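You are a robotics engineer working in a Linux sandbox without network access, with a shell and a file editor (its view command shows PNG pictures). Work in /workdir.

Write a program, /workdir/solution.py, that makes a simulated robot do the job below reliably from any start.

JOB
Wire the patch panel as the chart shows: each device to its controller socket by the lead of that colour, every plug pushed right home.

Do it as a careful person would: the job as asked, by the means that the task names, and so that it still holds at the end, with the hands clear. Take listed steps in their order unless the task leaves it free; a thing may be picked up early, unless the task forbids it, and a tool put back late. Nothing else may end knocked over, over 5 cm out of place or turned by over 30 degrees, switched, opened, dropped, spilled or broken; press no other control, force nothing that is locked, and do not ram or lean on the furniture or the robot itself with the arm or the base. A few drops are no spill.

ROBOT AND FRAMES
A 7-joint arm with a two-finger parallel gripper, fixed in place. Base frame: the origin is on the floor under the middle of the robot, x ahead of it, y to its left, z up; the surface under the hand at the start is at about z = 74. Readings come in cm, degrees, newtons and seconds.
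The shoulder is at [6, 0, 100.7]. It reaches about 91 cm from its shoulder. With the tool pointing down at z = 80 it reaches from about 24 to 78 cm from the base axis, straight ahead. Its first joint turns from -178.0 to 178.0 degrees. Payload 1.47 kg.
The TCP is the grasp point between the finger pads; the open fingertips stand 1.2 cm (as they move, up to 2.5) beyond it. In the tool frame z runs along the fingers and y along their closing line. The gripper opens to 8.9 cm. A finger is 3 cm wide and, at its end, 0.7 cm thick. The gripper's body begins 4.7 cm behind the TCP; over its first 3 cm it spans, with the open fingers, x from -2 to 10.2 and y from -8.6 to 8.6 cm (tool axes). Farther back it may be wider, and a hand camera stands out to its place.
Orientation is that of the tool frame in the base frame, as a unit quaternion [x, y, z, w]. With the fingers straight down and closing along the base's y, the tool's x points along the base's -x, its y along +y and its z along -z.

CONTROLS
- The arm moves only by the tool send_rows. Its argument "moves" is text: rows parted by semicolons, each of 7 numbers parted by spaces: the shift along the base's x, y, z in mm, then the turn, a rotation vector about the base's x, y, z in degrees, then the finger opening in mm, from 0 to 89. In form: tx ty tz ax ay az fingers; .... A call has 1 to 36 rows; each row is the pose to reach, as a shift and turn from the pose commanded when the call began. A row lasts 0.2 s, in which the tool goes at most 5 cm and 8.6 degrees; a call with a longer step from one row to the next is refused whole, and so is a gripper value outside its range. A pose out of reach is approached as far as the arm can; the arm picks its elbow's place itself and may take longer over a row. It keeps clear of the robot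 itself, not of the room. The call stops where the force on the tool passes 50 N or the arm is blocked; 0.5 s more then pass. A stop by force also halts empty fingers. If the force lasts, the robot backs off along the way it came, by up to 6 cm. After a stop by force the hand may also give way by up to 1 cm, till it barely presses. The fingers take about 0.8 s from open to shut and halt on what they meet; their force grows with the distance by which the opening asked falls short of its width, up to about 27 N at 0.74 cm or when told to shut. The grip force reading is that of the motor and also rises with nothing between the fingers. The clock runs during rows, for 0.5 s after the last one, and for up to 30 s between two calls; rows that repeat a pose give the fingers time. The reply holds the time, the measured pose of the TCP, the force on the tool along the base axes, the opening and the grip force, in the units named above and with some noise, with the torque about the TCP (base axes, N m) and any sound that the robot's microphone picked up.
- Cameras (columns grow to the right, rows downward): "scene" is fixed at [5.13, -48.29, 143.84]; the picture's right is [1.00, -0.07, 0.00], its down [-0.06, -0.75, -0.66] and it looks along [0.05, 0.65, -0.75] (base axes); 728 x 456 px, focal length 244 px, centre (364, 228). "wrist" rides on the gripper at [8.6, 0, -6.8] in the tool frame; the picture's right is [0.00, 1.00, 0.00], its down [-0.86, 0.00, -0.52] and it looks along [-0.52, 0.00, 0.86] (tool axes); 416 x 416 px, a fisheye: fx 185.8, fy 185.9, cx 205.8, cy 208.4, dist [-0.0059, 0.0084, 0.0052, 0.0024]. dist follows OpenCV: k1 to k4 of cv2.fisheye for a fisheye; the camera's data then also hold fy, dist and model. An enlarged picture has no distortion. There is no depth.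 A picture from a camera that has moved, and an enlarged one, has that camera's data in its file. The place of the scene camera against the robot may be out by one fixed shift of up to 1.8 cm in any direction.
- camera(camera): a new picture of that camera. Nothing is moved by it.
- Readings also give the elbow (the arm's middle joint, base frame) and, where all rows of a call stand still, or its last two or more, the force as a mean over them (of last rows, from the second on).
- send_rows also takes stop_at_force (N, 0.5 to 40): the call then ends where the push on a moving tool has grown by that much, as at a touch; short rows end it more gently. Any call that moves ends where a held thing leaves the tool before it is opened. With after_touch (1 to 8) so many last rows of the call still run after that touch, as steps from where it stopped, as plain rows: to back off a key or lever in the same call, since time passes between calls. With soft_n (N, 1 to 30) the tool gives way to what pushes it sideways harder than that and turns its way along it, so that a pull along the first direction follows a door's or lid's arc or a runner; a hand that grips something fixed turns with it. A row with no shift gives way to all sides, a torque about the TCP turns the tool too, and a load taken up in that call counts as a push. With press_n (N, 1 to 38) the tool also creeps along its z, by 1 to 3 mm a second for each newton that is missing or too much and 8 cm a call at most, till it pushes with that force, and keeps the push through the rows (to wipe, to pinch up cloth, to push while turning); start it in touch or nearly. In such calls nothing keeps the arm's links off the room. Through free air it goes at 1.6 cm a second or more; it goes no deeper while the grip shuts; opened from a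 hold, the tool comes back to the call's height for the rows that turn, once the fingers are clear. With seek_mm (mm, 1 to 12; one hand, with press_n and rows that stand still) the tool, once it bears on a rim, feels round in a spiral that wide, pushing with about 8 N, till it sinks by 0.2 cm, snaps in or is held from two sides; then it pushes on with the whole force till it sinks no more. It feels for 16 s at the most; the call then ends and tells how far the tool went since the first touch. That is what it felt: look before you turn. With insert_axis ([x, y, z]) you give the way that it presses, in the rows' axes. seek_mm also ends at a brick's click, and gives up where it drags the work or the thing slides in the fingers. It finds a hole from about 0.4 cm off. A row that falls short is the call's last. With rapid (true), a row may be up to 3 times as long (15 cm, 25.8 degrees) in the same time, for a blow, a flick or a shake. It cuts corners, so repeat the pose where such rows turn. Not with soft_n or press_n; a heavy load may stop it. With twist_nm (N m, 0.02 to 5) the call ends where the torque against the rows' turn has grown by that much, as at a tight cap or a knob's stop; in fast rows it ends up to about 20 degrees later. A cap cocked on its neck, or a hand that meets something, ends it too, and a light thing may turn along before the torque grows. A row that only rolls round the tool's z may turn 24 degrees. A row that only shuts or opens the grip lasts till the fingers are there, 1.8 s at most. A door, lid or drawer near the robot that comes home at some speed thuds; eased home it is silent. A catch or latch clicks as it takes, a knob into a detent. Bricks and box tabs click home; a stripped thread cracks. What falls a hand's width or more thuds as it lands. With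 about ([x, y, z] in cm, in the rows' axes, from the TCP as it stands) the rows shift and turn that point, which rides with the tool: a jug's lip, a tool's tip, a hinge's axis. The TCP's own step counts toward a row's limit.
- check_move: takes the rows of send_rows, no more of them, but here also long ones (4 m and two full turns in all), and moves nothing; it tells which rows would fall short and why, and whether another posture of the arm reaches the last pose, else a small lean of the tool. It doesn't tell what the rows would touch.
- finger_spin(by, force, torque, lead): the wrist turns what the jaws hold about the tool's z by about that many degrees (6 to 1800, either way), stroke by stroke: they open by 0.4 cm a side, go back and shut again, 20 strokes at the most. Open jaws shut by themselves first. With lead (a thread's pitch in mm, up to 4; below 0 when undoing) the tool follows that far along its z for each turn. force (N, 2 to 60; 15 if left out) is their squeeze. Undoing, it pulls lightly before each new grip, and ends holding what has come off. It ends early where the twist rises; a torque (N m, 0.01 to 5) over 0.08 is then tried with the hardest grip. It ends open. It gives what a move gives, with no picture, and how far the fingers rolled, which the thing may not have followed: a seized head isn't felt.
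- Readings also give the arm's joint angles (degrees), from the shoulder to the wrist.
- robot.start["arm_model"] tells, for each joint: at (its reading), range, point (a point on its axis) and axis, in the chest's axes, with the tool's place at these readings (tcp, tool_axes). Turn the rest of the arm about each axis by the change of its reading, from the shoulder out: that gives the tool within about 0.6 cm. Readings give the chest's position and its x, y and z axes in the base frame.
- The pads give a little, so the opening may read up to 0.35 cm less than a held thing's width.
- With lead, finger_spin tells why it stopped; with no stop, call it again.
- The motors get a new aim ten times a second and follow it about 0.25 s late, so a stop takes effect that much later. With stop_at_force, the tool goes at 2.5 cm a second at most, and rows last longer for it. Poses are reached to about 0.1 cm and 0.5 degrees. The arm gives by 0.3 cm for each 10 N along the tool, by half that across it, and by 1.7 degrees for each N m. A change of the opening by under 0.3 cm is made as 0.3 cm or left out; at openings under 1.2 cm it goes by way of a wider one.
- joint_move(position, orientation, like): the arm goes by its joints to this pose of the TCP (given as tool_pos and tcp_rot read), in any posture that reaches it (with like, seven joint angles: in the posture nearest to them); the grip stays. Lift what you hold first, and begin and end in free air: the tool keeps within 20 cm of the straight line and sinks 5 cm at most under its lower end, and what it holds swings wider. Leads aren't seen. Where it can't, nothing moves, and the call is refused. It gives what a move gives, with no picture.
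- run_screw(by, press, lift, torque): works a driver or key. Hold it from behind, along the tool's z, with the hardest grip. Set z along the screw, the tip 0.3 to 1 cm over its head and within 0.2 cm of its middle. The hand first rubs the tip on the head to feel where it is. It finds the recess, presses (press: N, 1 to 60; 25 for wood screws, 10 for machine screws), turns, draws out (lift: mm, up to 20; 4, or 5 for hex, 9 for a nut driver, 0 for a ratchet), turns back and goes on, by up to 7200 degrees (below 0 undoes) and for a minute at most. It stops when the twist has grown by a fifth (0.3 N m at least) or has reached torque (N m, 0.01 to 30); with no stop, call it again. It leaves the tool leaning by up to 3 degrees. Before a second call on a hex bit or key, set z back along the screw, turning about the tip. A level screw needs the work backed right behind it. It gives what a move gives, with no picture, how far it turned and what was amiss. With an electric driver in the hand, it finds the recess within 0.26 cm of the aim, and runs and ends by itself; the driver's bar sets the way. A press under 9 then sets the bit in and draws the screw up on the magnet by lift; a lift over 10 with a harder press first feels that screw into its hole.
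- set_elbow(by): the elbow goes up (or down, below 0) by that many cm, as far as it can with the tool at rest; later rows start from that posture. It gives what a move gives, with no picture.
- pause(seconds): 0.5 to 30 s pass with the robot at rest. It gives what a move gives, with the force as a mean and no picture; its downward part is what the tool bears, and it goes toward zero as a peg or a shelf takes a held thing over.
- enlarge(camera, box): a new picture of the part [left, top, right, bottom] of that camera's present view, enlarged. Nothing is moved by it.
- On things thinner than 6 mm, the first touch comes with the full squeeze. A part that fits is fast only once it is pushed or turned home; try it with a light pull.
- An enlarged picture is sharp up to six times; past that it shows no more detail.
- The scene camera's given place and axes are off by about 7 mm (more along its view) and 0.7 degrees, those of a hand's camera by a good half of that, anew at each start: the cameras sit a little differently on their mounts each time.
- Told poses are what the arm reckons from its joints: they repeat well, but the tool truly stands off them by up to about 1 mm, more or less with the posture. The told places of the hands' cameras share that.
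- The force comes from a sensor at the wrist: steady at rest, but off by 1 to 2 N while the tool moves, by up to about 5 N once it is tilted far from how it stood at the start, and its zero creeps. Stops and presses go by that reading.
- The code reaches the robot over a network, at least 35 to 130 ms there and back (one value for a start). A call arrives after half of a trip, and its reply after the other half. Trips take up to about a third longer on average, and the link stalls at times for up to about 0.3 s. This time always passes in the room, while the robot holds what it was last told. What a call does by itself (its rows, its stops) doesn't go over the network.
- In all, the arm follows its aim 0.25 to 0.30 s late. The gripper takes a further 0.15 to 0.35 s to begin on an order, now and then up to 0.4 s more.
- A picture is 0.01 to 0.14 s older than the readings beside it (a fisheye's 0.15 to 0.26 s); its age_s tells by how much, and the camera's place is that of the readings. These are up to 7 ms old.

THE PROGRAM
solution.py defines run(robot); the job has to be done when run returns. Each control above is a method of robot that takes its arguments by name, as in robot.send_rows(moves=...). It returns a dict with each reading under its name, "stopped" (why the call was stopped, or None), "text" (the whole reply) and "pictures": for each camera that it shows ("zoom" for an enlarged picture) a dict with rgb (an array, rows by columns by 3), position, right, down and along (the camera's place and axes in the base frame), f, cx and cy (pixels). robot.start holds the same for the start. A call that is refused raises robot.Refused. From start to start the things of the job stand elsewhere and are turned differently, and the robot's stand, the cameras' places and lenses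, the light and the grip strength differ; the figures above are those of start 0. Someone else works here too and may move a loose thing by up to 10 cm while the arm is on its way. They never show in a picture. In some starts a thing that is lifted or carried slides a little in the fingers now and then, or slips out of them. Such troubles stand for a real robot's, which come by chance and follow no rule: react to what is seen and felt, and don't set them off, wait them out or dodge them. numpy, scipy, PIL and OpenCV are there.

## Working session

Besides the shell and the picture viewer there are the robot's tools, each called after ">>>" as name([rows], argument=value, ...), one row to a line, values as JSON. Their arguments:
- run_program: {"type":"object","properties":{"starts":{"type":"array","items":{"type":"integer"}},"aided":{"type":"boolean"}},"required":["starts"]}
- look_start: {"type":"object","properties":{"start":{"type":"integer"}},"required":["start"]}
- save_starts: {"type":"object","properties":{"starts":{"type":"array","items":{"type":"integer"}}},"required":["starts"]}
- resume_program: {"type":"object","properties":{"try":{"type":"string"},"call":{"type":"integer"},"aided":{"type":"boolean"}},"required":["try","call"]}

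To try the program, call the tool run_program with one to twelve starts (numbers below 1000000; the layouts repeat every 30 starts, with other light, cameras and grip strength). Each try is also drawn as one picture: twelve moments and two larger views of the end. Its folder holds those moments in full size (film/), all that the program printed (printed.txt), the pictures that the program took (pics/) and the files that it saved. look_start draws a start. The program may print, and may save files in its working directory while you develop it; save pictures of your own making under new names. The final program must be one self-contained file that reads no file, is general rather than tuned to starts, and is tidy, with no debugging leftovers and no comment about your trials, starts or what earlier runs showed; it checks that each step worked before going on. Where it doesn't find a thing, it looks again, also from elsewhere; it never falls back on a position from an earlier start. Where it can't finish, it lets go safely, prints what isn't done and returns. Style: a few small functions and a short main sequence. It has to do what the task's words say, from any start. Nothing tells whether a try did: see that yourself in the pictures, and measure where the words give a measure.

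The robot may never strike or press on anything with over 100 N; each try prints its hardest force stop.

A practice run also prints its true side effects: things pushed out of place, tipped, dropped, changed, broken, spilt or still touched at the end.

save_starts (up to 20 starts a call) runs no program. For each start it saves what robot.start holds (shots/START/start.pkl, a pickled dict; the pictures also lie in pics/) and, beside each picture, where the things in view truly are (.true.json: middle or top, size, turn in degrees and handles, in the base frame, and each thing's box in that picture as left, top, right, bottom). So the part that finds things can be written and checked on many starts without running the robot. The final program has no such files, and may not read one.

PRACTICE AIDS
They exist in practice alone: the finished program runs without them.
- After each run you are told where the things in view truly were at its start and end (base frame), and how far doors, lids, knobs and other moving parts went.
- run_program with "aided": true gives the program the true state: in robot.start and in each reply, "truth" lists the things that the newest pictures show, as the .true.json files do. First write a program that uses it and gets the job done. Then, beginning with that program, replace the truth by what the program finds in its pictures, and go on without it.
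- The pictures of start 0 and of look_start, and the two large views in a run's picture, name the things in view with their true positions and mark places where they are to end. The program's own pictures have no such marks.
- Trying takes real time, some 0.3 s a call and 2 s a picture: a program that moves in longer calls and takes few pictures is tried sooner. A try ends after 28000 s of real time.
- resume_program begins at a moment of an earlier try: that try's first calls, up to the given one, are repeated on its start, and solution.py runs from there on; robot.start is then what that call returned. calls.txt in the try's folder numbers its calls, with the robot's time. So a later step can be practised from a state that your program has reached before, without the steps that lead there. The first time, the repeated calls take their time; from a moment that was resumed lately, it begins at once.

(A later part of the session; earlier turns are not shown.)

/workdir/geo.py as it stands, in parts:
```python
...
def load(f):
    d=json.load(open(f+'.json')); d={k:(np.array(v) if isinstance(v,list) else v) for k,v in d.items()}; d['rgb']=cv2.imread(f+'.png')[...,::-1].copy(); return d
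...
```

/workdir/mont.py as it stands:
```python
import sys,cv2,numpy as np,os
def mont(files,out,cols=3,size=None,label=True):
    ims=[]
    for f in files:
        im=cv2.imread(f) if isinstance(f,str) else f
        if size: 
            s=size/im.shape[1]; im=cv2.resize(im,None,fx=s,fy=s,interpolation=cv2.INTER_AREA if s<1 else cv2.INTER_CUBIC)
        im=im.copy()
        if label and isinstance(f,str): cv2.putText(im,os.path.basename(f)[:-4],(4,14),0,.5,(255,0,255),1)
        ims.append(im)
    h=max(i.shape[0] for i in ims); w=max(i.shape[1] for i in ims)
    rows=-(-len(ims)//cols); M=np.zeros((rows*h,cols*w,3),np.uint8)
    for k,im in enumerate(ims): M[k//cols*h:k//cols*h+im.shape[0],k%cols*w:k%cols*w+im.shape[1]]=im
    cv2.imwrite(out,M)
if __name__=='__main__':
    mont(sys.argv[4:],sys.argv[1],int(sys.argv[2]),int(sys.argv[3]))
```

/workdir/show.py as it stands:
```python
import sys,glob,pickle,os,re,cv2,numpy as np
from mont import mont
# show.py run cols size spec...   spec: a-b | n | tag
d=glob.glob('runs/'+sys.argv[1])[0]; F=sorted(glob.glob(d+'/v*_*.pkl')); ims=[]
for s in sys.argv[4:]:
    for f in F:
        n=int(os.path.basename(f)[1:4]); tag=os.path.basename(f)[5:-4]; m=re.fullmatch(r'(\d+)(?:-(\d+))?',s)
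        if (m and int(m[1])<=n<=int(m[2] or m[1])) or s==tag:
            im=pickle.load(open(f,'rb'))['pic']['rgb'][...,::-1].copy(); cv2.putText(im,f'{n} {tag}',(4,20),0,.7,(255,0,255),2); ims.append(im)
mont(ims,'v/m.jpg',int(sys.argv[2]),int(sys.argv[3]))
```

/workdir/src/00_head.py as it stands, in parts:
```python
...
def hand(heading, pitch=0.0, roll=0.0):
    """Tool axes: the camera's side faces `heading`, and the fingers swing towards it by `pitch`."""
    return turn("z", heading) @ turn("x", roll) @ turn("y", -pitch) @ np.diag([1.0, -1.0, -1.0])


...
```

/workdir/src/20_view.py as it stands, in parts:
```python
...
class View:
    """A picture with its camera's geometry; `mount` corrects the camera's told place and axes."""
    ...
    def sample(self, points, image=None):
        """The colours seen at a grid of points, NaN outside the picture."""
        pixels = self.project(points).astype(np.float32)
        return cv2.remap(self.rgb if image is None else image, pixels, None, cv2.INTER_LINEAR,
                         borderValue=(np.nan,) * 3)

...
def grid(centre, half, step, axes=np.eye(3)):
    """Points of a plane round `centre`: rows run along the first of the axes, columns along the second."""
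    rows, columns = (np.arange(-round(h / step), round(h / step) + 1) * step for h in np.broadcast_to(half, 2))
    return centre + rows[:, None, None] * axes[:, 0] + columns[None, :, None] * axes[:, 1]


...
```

View /workdir/v/m.jpg

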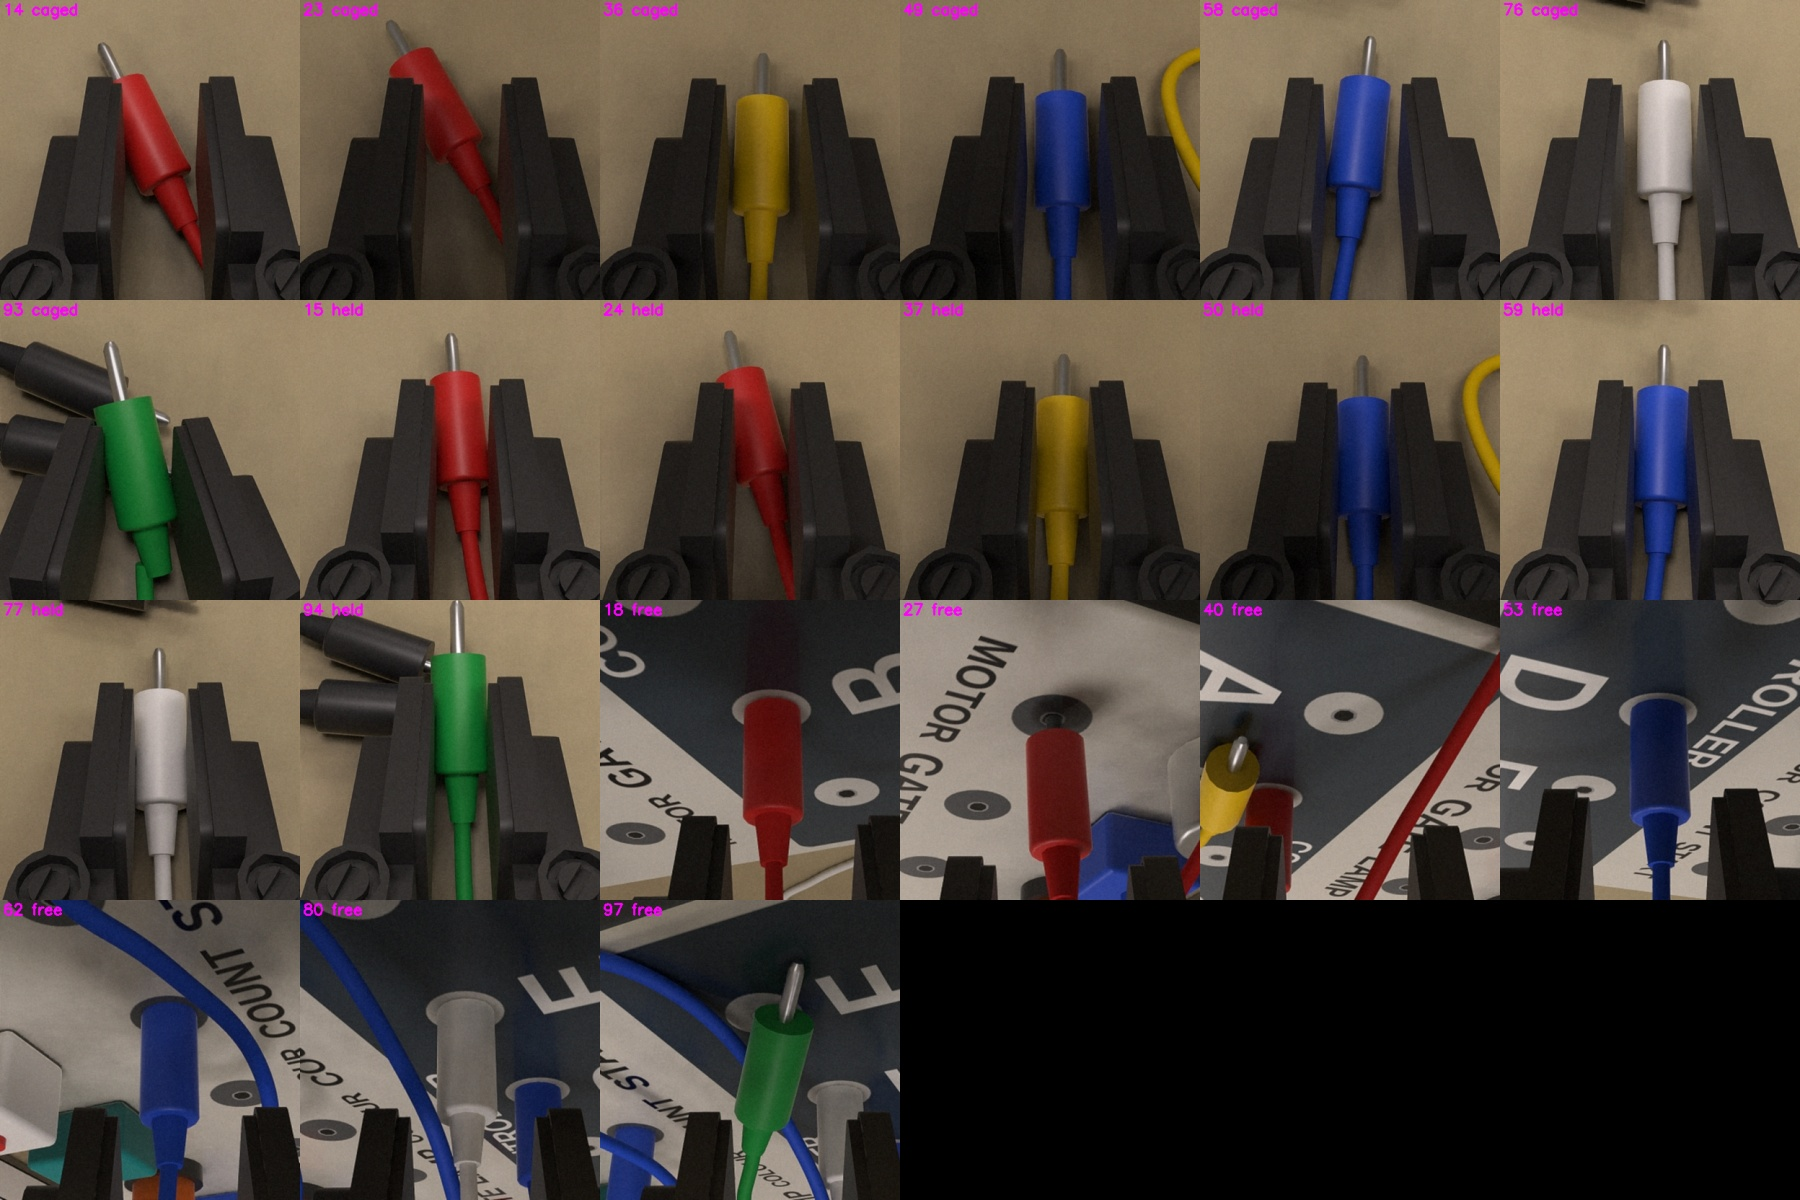

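```bash
cd /workdir && python show.py 009_start1 6 300 above near && cp v/m.jpg v/m1.jpg && python show.py 009_start1 4 450 slaid sone stwo sfail over
```

```text
(no output)
```

View /workdir/v/m1.jpg

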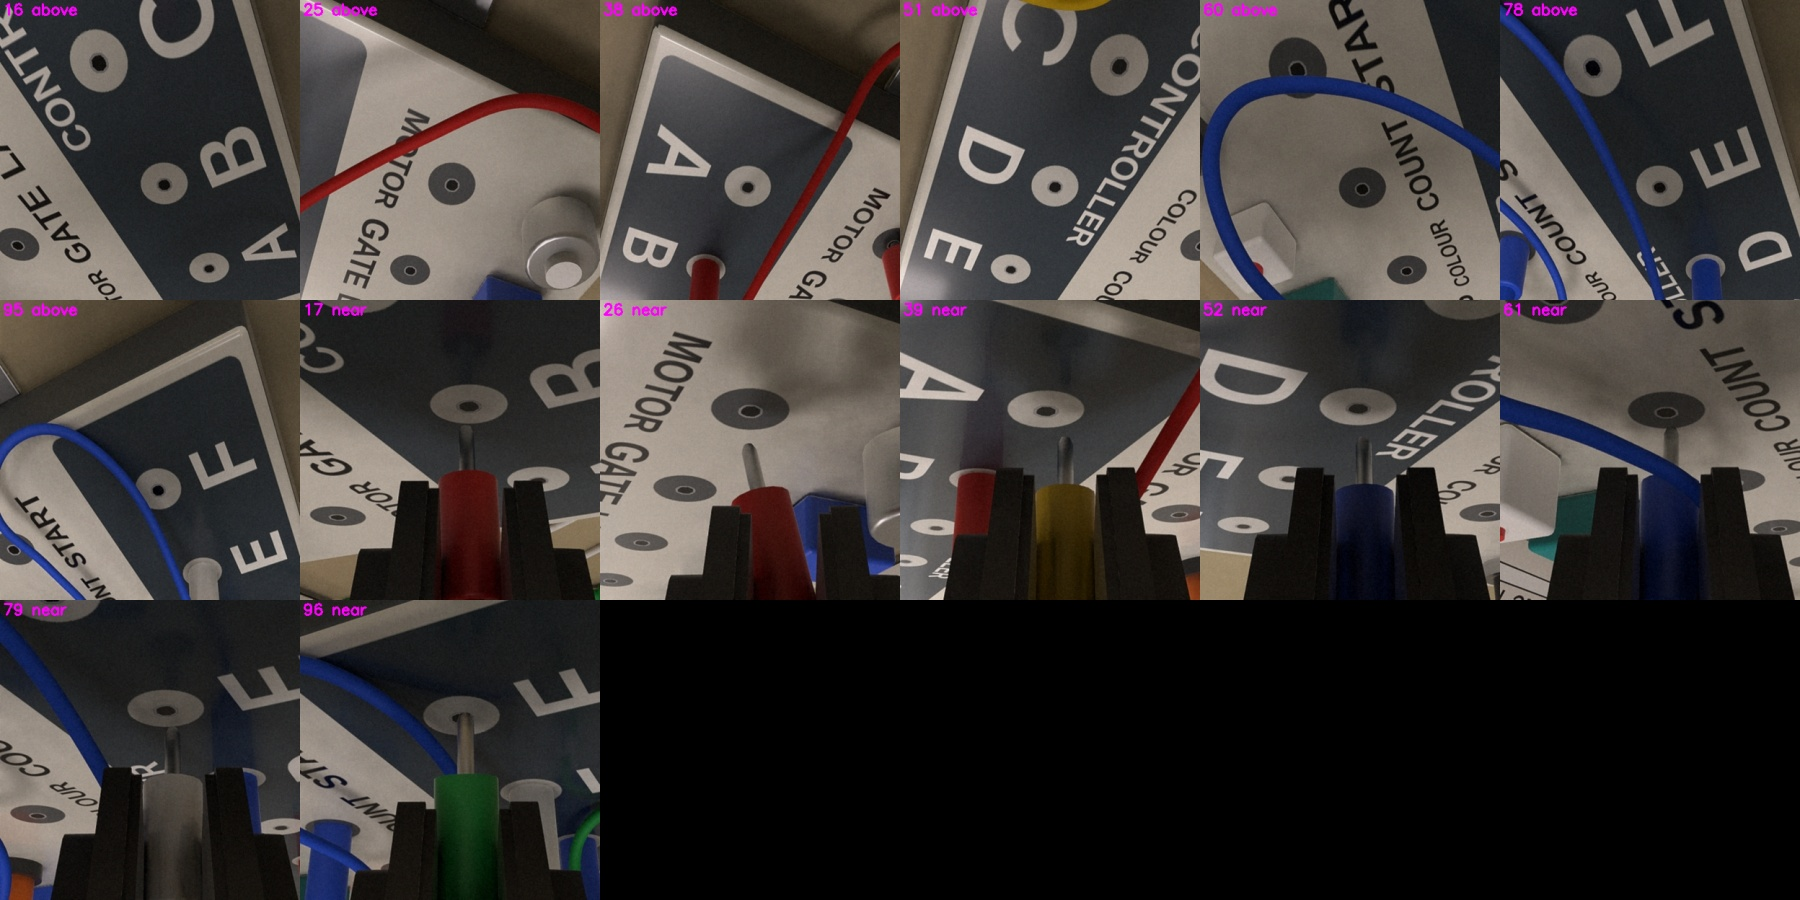

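View /workdir/v/m.jpg

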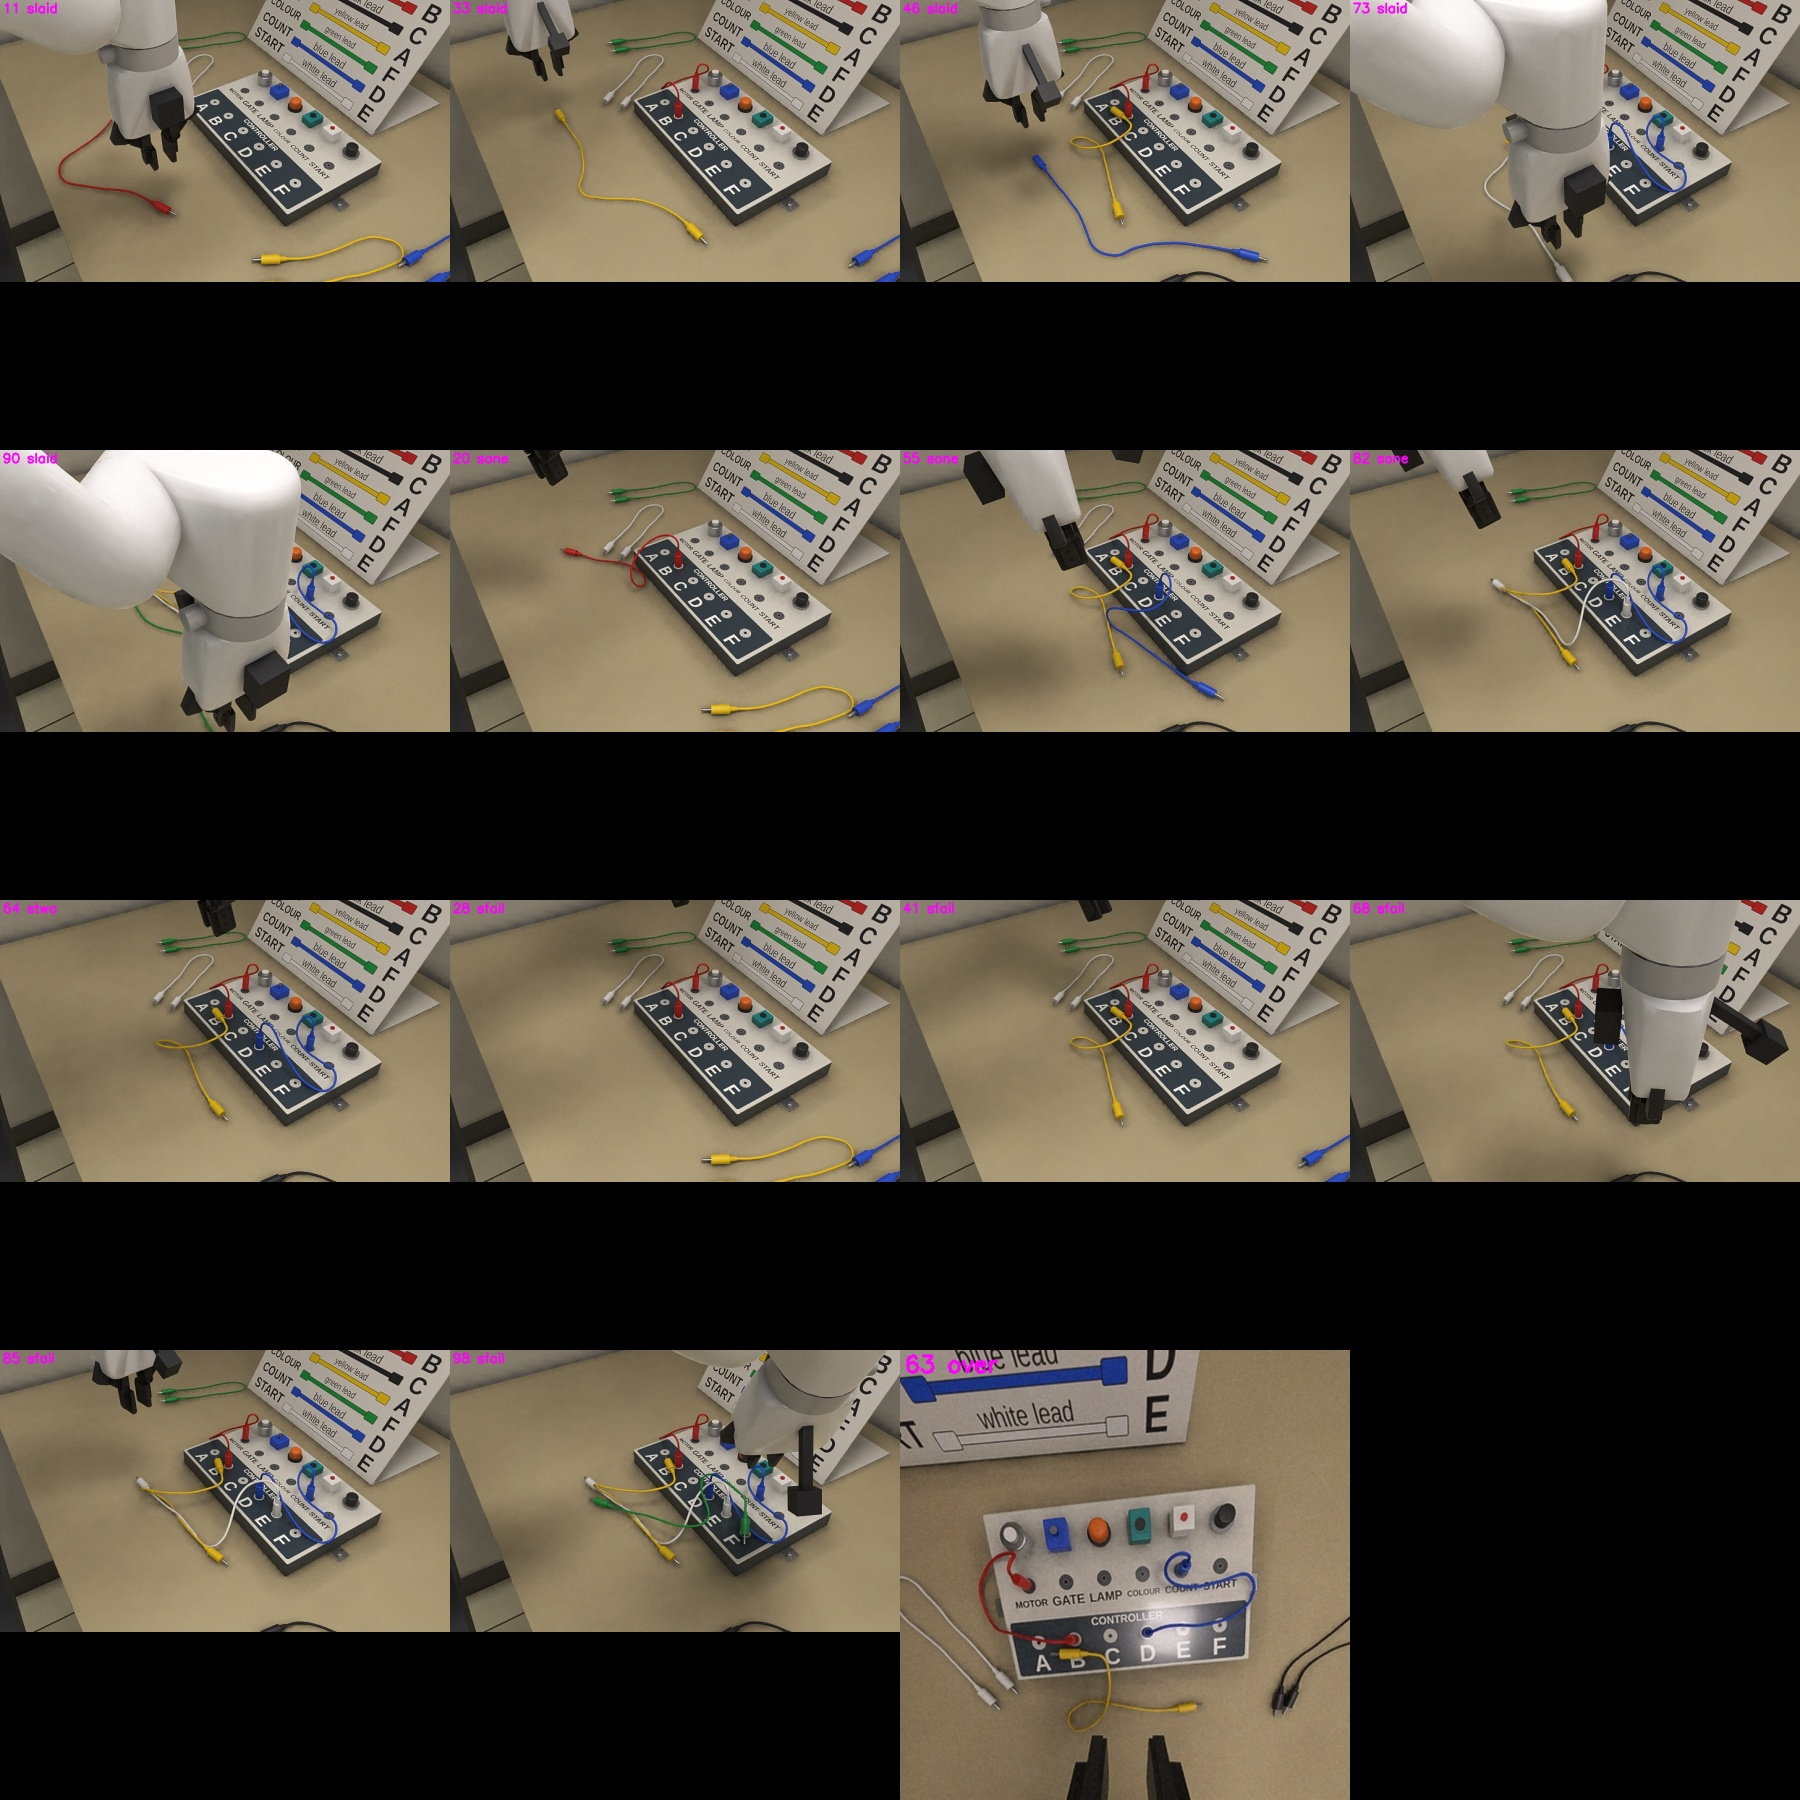

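```bash
cd /workdir && cat t_ik.py; ls runs/009_start1 | head -20; ls runs/009_start1/pics | wc -l; head -5 runs/009_start1/calls.txt; tail -3 runs/009_start1/calls.txt | cut -c1-200; python - <<'E'
import pickle
s=pickle.load(open('shots/0/start.pkl','rb')) if __import__('os').path.exists('shots/0/start.pkl') else None
print(s.keys()); print(s['arm_model'])
E
grep -n 'ring' -B4 runs/009_start1/log.txt | grep '^[0-9]*-   \.' | cut -c1-170 | awk 'NR%5==0'
```

```text
import os; os.environ['ECHO']=''
for f in ['00_head','10_arm']: exec(open(f'src/{f}.py').read())
log=lambda *a,**k:None
class R: start=pickle.load(open('shots/1/start.pkl','rb'))
a=Arm(R)
def show(h,t,z,xs,ys):
    print('h',h,'t',t,'z',z)
    for x in xs:
        print('%3d'%x,' '.join((lambda q:'   ----------   ' if q is None else '%3d %4d %3d %4d'%tuple(q[[3,4,5,6]]))(a.posture(np.array([x,y,z],float),hand(h,t))) +'|' for y in ys))
if __name__=='__main__':
    ys=(24,12,0,-12,-24)
    show(0,65,90,(38,44,50,56),ys); show(-85,62,77,(28,33,38,43),ys); show(-85,62,94,(28,33,43),ys);show(-60,62,77,(33,38,43),ys)
    show(-85,-28,90,(28,33,43),ys); show(-140,-28,81,(51,57,64),ys); show(-160,-28,81,(51,57,64),ys); show(-105,-28,81,(58,64),ys); show(0,0,85,(26,30),ys)
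calls.txt
film
film.png
log.txt
pics
printed.txt
solution.py
v001_find.pkl
v002_cal.pkl
v003_cal.pkl
v004_cal.pkl
v005_cal.pkl
v006_cal.pkl
v007_wide.pkl
v008_close.pkl
v009_close.pkl
v010_placed.pkl
v011_slaid.pkl
v012_close.pkl
v013_close.pkl
200
1 3.5 s joint_move
2 4.6 s send_rows
3 4.6 s enlarge
4 6.6 s joint_move
5 7.6 s send_rows
482 614.7 s enlarge
483 616.7 s send_rows
484 616.8 s enlarge
dict_keys(['stopped', 'text', 'clock', 'tool_pos', 'tcp_rot', 'force', 'ft_torque', 'gripper_width', 'gripper_force', 'joint angles', 'elbow', 'chest position', 'chest axes', 'pictures', 'arm_model'])
{'at': [68.71, -35.46, -33.87, 119.43, -18.88, 91.07, -140.36], 'range': [[-175.0, 175.0], [-116.0, 118.0], [-175.0, 175.0], [-3.0, 181.0], [-175.0, 175.0], [-95.0, 178.0], [-175.0, 175.0]], 'point': [[6.0, 0.0, 0.0], [6.0, 0.0, 0.0], [-0.17, -15.84, 23.87], [3.85, -13.59, 26.4], [31.7, 6.25, 34.39], [31.7, 6.25, 34.39], [37.55, 11.1, 24.69]], 'axis': [[0.0, 0.0, 1.0], [-0.9318, 0.363, 0.0], [-0.2106, -0.5405, 0.8146], [-0.6088, 0.7244, 0.3233], [0.7696, 0.6382, 0.0192], [-0.6383, 0.7698, -0.0002], [0.0005, 0.0002, -1.0]], 'slides': [False, False, False, False, False, False, False], 'tcp': [37.56, 11.1, 9.71], 'tool_axes': [[-1.0, -0.0005, -0.0005], [-0.0005, 1.0, 0.0002], [0.0005, 0.0002, -1.0]]}
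144-   . 146.2 [43.05 15.9  92.56] [-0.1, 0.2, -0.2] 1.36 [ -4.   5.  40. 120. -24.  77. -39.]  
246-   . 231.2 [56.42  8.83 92.86] [0.0, 0.3, -0.4] 1.29 [-19.  12.  43. 115. -42.  62. -70.]  
348-   . 317.5 [56.17 -5.56 82.88] [-0.3, 0.3, -0.5] 1.29 [-26.  16.  28. 127. -56.  40. -71.]  
419-   . 376.1 [ 62.97 -13.87  82.55] [-0.4, 0.3, 0.1] 1.29 [  9.  39. -40.  98.  59.  66.  58.]  
649-   . 576.7 [ 42.62 -25.04  92.49] [-0.3, 0.3, 0.1] 1.29 [  7.  24. -60. 106.  34.  89.  22.]  
```

```bash
cd /workdir && grep -n 'pic 39' -B3 -A6 runs/009_start1/log.txt | cut -c1-170; awk '$2>228 && $2<240' runs/009_start1/calls.txt
cat > solution.py <<'E'
import numpy as np, pickle
from scipy.spatial.transform import Rotation
def run(robot):
    cam=np.array(robot.start['pictures']['scene']['position']); P=np.array([32,-14,98.]); out=[]
    d=P+[0,0,8]-cam; d/=np.linalg.norm(d)
    z=np.array([0,0,-1.]); z-=d*(z@d); z/=np.linalg.norm(z)
    def shot(R):
        try: r=robot.joint_move(position=P.tolist(),orientation=Rotation.from_matrix(R).as_quat().tolist())
        except Exception as e: print(e); return
        r=robot.send_rows(moves='0 0 0 0 0 0 13;0 0 0 0 0 0 13;0 0 0 0 0 0 13')
        p=robot.start['pictures']['scene']; c=P-R[:,2]*10-cam; u=p['cx']+p['f']*(c@p['right'])/(c@p['along']); v=p['cy']+p['f']*(c@p['down'])/(c@p['along'])
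        z=robot.enlarge(camera='scene',box=[int(u-75),int(v-75),int(u+75),int(v+75)])
        out.append((r['tool_pos'],r['tcp_rot'],z['pictures']['zoom']))
    for s in (1,-1):
        y=d*s; shot(np.column_stack([np.cross(y,z),y,z]))
    x=-d; shot(np.column_stack([x,np.cross(z,x),z]))
    x=d; shot(np.column_stack([x,np.cross(z,x),z]))
    pickle.dump(out,open('hand.pkl','wb'))
E
```

```text
248-ring [-0.44 -0.14  0.  ]
249-   . 232.9 [56.45  9.   82.98] [-0.1, 0.3, -0.1] 1.29 [-15.  23.  37. 118. -54.  55. -58.]  
250-   . 234.1 [56.4   8.89 82.53] [-0.2, 0.3, -0.2] 1.29 [-15.  24.  37. 118. -55.  55. -57.]  
251:  pic 39 near [161, 185, 245, 269]
252-ring [-0.37 -0.23  0.  ]
253-   . 236.1 [56.44  8.91 81.84] [-0.2, 0.2, 0.4] 1.29 [-14.  25.  36. 118. -56.  54. -56.] stopped in row 7: the force on the tool changed by as much as was asked; the
254-push [-0.01 -0.03 -0.09] [-0.14 -0.03  0.63] None
255-   . 237.2 [56.45  8.93 81.83] [-1.4, 0.0, 3.9] 1.29 [-14.  25.  36. 118. -56.  54. -56.]  
256-push [ 0.   -0.02 -0.09] [-1.31 -0.31  4.1 ] None
257-   . 238.5 [56.45  8.94 81.83] [-2.3, -0.4, 6.0] 1.29 [-14.  25.  36. 118. -56.  55. -56.]  
175 229.6 s send_rows
176 231.2 s send_rows
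177 231.3 s enlarge
178 232.9 s send_rows
179 234.1 s send_rows
180 234.2 s enlarge
181 236.1 s send_rows
182 237.2 s send_rows
183 238.5 s send_rows
184 239.7 s send_rows
```

>>> run_program(starts=[0], aided=true)

```text
start 0: the program ran to its end; ended at 18 s after 12 calls; force stops 0; side effects: none; picture: runs/010_start0/film.png
truly, at the start (base frame, cm): patch lead middle [52.1, 28.0, 74.2]; plug middle [42.2, 27.7, 74.6], turned -106.0 degrees; plug middle [41.1, 23.9, 74.6], turned -106.0 degrees; patch lead middle [50.5, 19.7, 74.2]; plug middle [42.6, 17.1, 74.6], turned -102.0 degrees; plug middle [41.7, 13.2, 74.6], turned -102.0 degrees; patch lead middle [66.9, 19.2, 74.2]; plug middle [56.5, 23.1, 74.6], turned -102.0 degrees; plug middle [55.7, 19.2, 74.6], turned -102.0 degrees; patch lead middle [67.8, -25.4, 75.3]; plug middle [61.3, -25.7, 74.6], turned -59.0 degrees; plug middle [62.9, -29.4, 74.6], turned -64.0 degrees; patch lead middle [57.5, -27.6, 74.3]; plug middle [46.6, -31.7, 74.6], turned -59.0 degrees; plug middle [48.6, -35.2, 74.6], turned -59.0 degrees; patch lead middle [48.5, -47.8, 74.2]
truly, at the end (base frame, cm): patch lead middle [52.1, 28.0, 74.2]; plug middle [42.2, 27.7, 74.6], turned -106.0 degrees; plug middle [41.1, 23.9, 74.6], turned -106.0 degrees; patch lead middle [50.5, 19.7, 74.2]; plug middle [42.6, 17.1, 74.6], turned -102.0 degrees; plug middle [41.7, 13.2, 74.6], turned -102.0 degrees; patch lead middle [66.9, 19.2, 74.2]; patch lead middle [67.8, -25.4, 75.3]; plug middle [61.3, -25.7, 74.6], turned -59.0 degrees; plug middle [62.9, -29.4, 74.6], turned -64.0 degrees; patch lead middle [57.5, -27.6, 74.3]; plug middle [46.6, -31.7, 74.6], turned -59.0 degrees; plug middle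 [48.6, -35.2, 74.6], turned -59.0 degrees; patch lead middle [48.5, -47.8, 74.2]; plug middle [39.9, -40.0, 74.6], turned -122.0 degrees; plug middle [37.7, -43.4, 74.6], turned -122.0 degrees
```

```bash
cd /workdir && cat runs/010_start0/printed.txt; python - <<'E'
import os; os.environ['ECHO']=''
for f in ['00_head','20_view']: exec(open(f'src/{f}.py').read())
O=pickle.load(open('runs/010_start0/hand.pkl','rb')); ims=[]
for i,(P,q,pic) in enumerate(O):
    R=Rotation.from_quat(q).as_matrix(); v=View(pic); d=np.array(P)-v.origin
    k=0 if abs(R[:,1]@d)>abs(R[:,0]@d) else 1
    g=grid(np.array(P)-R[:,2]*10,(16,14),1/28,np.column_stack([R[:,2],R[:,k]])); im=np.nan_to_num(v.sample(g)); im=np.ascontiguousarray((255*(im/255)**.6).astype(np.uint8)[...,::-1])
    for z in range(-26,7,2):
        cv2.line(im,(0,(z+26)*28),(im.shape[1],(z+26)*28),(0,200,255),1); cv2.putText(im,str(z),(0,(z+26)*28),0,.5,(0,0,255),1)
    for x in range(-14,15,2):
        cv2.line(im,((x+14)*28,0),((x+14)*28,im.shape[0]),(0,200,255),1); cv2.putText(im,str(x),((x+14)*28,15),0,.5,(0,0,255),1)
    ims.append(im)
cv2.imwrite('v/m.jpg',np.vstack([np.hstack(ims[:2]),np.hstack((ims[2:]*2)[:2])]))
E
```

```text
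(no output)
```

View /workdir/v/m.jpg

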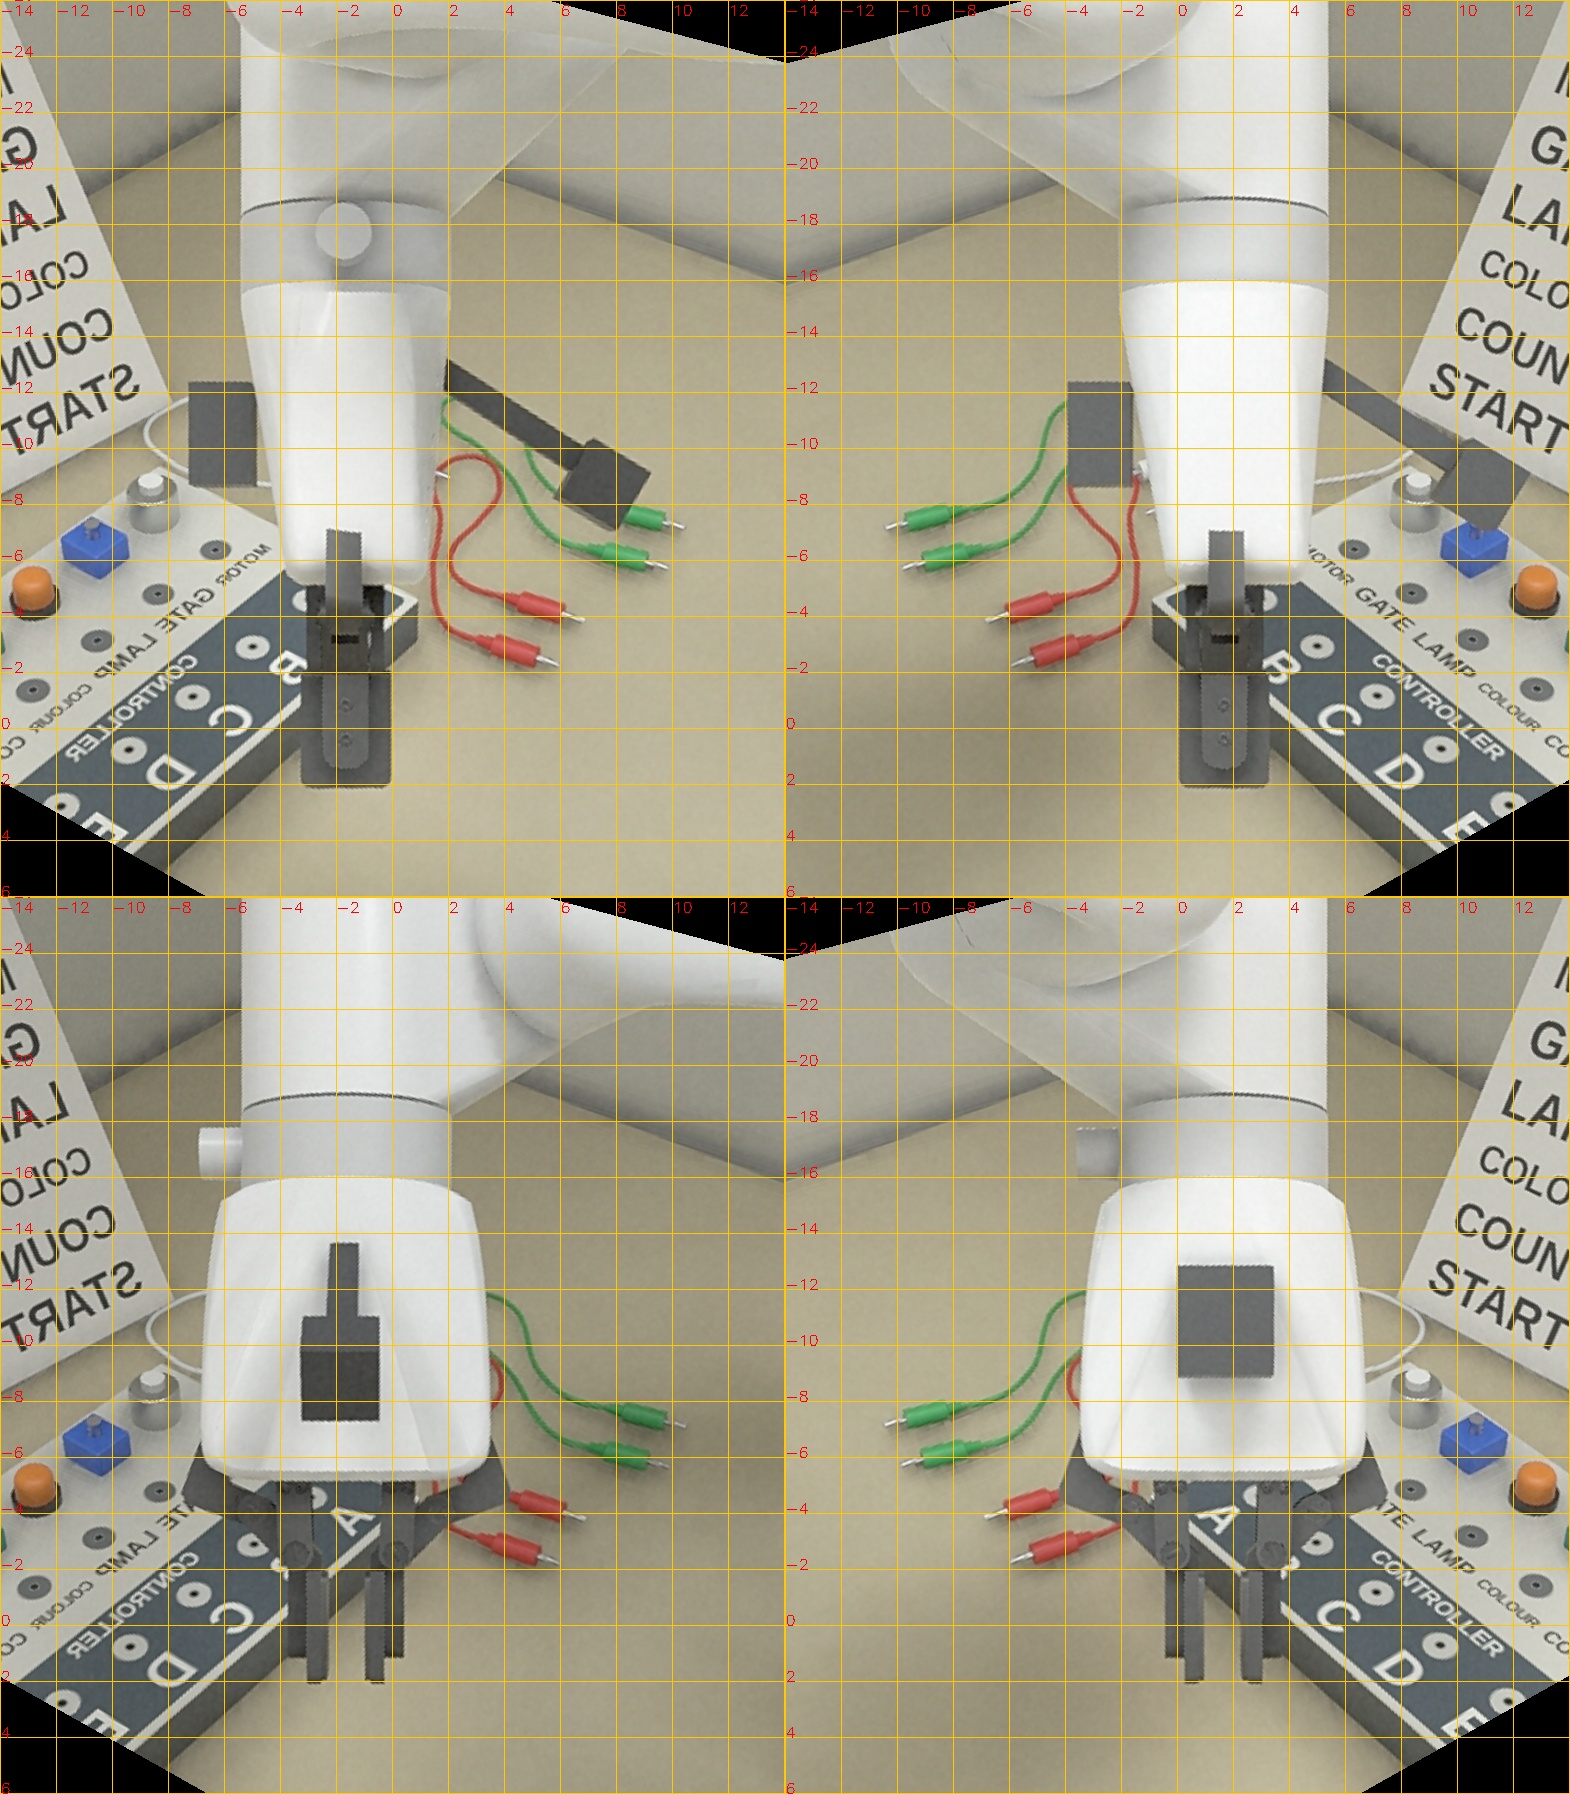

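```bash
cd /workdir && cat > solution.py <<'E'
import numpy as np, pickle
def run(robot):
    def show(r): print(r['text'][:700].replace('\n',' | ')); print([ (t['centre']) for t in r.get('truth',[]) if t['name']=='plug' and t['centre'][2]>77]); return r
    def pic(n): pickle.dump(dict(pic=robot.enlarge(camera='wrist',box=[161,185,245,269])['pictures']['zoom']),open(f'v00{n}_t.pkl','wb'))
    print(robot.start.keys())
    show(robot.send_rows(moves='0 0 -2 0 0 0 0;0 0 -4 0 0 0 0;0 0 -6 0 0 0 0;0 0 -8 0 0 0 0;0 0 -10 0 0 0 0',stop_at_force=2)); pic(1)
    show(robot.send_rows(moves=';'.join(['0 0 0 0 0 0 0']*8),press_n=20,seek_mm=6,insert_axis=[0,0,-1])); pic(2)
    show(robot.send_rows(moves=';'.join(['0 0 0 0 0 0 0']*8),press_n=20,soft_n=1,insert_axis=[0,0,-1])); pic(3)
    show(robot.pause(seconds=1))
E
```

```text
(no output)
```

>>> resume_program(try="009_start1", call=179, aided=true)

```text
start 1: the program ran to its end; ended at 248 s after 7 calls; force stops 0; side effects: patch yellow lead b is still touched; patch red lead is still touched; picture: runs/011_start1/film.png
truly, at the start (base frame, cm): patch lead middle [71.7, 32.0, 74.2]; plug middle [61.0, 36.8, 74.6], turned -104.0 degrees; plug middle [60.0, 32.9, 74.6], turned -104.0 degrees; patch lead middle [50.8, 16.6, 74.6]; plug middle [41.7, 23.5, 74.6], turned -120.0 degrees; plug middle [39.8, 20.0, 74.6], turned -120.0 degrees; patch lead middle [60.0, 22.2, 74.2]; plug middle [49.3, 17.3, 74.6], turned -55.0 degrees; plug middle [51.6, 14.0, 74.6], turned -55.0 degrees; patch lead middle [56.1, -30.1, 74.2]; plug middle [46.6, -24.1, 74.6], turned -120.0 degrees; plug middle [44.6, -27.6, 74.6], turned -120.0 degrees; patch lead middle [74.8, -37.3, 74.2]; plug middle [63.5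, -34.6, 74.6], turned -94.0 degrees; plug middle [63.2, -38.6, 74.6], turned -94.0 degrees; patch lead middle [60.9, -40.7, 74.2]
truly, at the end (base frame, cm): patch lead middle [71.7, 32.0, 74.2]; patch lead middle [61.9, 9.1, 79.3]; plug middle [63.9, 7.0, 79.2], turned 179.0 degrees; plug middle [56.8, 2.2, 78.5], turned 161.0 degrees; patch lead middle [60.0, 22.2, 74.2]; plug middle [49.3, 17.3, 74.7], turned -55.0 degrees; plug middle [51.6, 14.0, 74.7], turned -55.0 degrees; patch lead middle [51.7, 0.1, 77.7]; plug middle [45.5, -13.4, 74.7], turned 150.0 degrees; plug middle [56.8, 7.1, 78.6], turned -159.0 degrees; patch lead middle [74.8, -37.3, 74.2]; plug middle [63.5, -34.6, 74.7], turned -94.0 degrees; plug middle [63.2, -38.6, 74.6], turned -94.0 degrees; patch lead middle [60.9, -40.7, 74.2]; plug middle [49.1, -40.8, 74.7], turned -54.0 degrees; plug middle [51.5, -44.1, 74.6], turned -54.0 degrees
tion', 'chest axes', 'truth', 'pictures', 'arm_model'])
clock: 235.8 | tool_pos: [56.42, 8.9, 81.85] | tcp_rot: [0.521, 0.818, -0.131, 0.204] | force: [-0.2, 0.3, 0.4] | ft_torque: [-0.05, 0.03, 0.0] | gripper_width: 1.29 | gripper_force: 28.2 | joint angles: [-14.3, 24.6, 36.4, 118.4, -55.9, 54.3, -56.3] | elbow: [22.29, -0.92, 125.62] | joints allow a turn about the tool's z of: [240.0, -120.0] | chest position: [0.0, -0.0, 100.71] | chest axes: [[1.0, 0.0, 0.0], [0.0, 1.0, 0.0], [0.0, 0.0, 1.0]] | stopped in row 5: the force on the tool changed by as much as was asked; the commanded pose now lies on the row's line, as far along as the tool got
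[[63.9, 7.1, 79.2], [56.8, 2.2, 78.5], [57.2, 7.2, 79.9]]
clock: 244.3 | tool_pos: [55.96, 8.88, 80.32] | tcp_rot: [0.525, 0.808, -0.145, 0.224] | force: [-0.1, -0.3, 0.6] | mean force: [-0.62, 0.3, 8.14] | ft_torque: [0.03, 0.03, 0.04] | gripper_width: 1.29 | gripper_force: 27.9 | joint angles: [-10.9, 26.3, 34.1, 118.9, -59.7, 55.4, -50.9] | elbow: [23.08, -0.31, 124.99] | joints allow a turn about the tool's z of: [230.0, -130.0] | the tool went since the first touch: [-0.48, -0.05, -1.5] | chest position: [0.0, -0.0, 100.71] | chest axes: [[1.0, 0.0, 0.0], [0.0, 1.0, 0.0], [0.0, 0.0, 1.0]] | heard: snap | stopped in row 8: it sank and bears again, or is held from two sides; the commanded pose is now the measured one
[[63.9, 7.1, 79.2], [56.8, 2.2, 78.5], [56.8, 7.1, 78.6]]
clock: 246.6 | tool_pos: [55.96, 8.89, 80.31] | tcp_rot: [0.525, 0.807, -0.146, 0.227] | force: [-1.9, -0.8, 21.1] | mean force: [-2.84, -1.33, 17.68] | ft_torque: [-0.02, 0.15, 0.0] | gripper_width: 1.29 | gripper_force: 28.3 | joint angles: [-10.6, 26.4, 33.9, 118.8, -59.9, 55.5, -50.6] | elbow: [23.2, -0.2, 125.0] | joints allow a turn about the tool's z of: [230.0, -130.0] | chest position: [-0.04, -0.01, 100.71] | chest axes: [[1.0, 0.0, 0.0004], [0.0, 1.0, 0.0001], [-0.0004, -0.0001, 1.0]]
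[[63.9, 7.0, 79.2], [56.8, 2.2, 78.5], [56.8, 7.1, 78.6]]
clock: 248.2 | tool_pos: [55.96, 8.9, 80.31] | tcp_rot: [0.525, 0.807, -0.146, 0.227] | force: [-2.1, -0.7, 21.1] | mean force: [-2.11, -0.73, 21.15] | ft_torque: [-0.03, 0.13, 0.01] | gripper_width: 1.29 | gripper_force: 27.7 | joint angles: [-10.6, 26.4, 33.9, 118.8, -59.9, 55.5, -50.6] | elbow: [23.2, -0.2, 125.0] | chest position: [-0.04, -0.01, 100.71] | chest axes: [[1.0, 0.0, 0.0004], [0.0, 1.0, 0.0001], [-0.0004, -0.0001, 1.0]]
[[63.9, 7.0, 79.2], [56.8, 2.2, 78.5], [56.8, 7.1, 78.6]]
```

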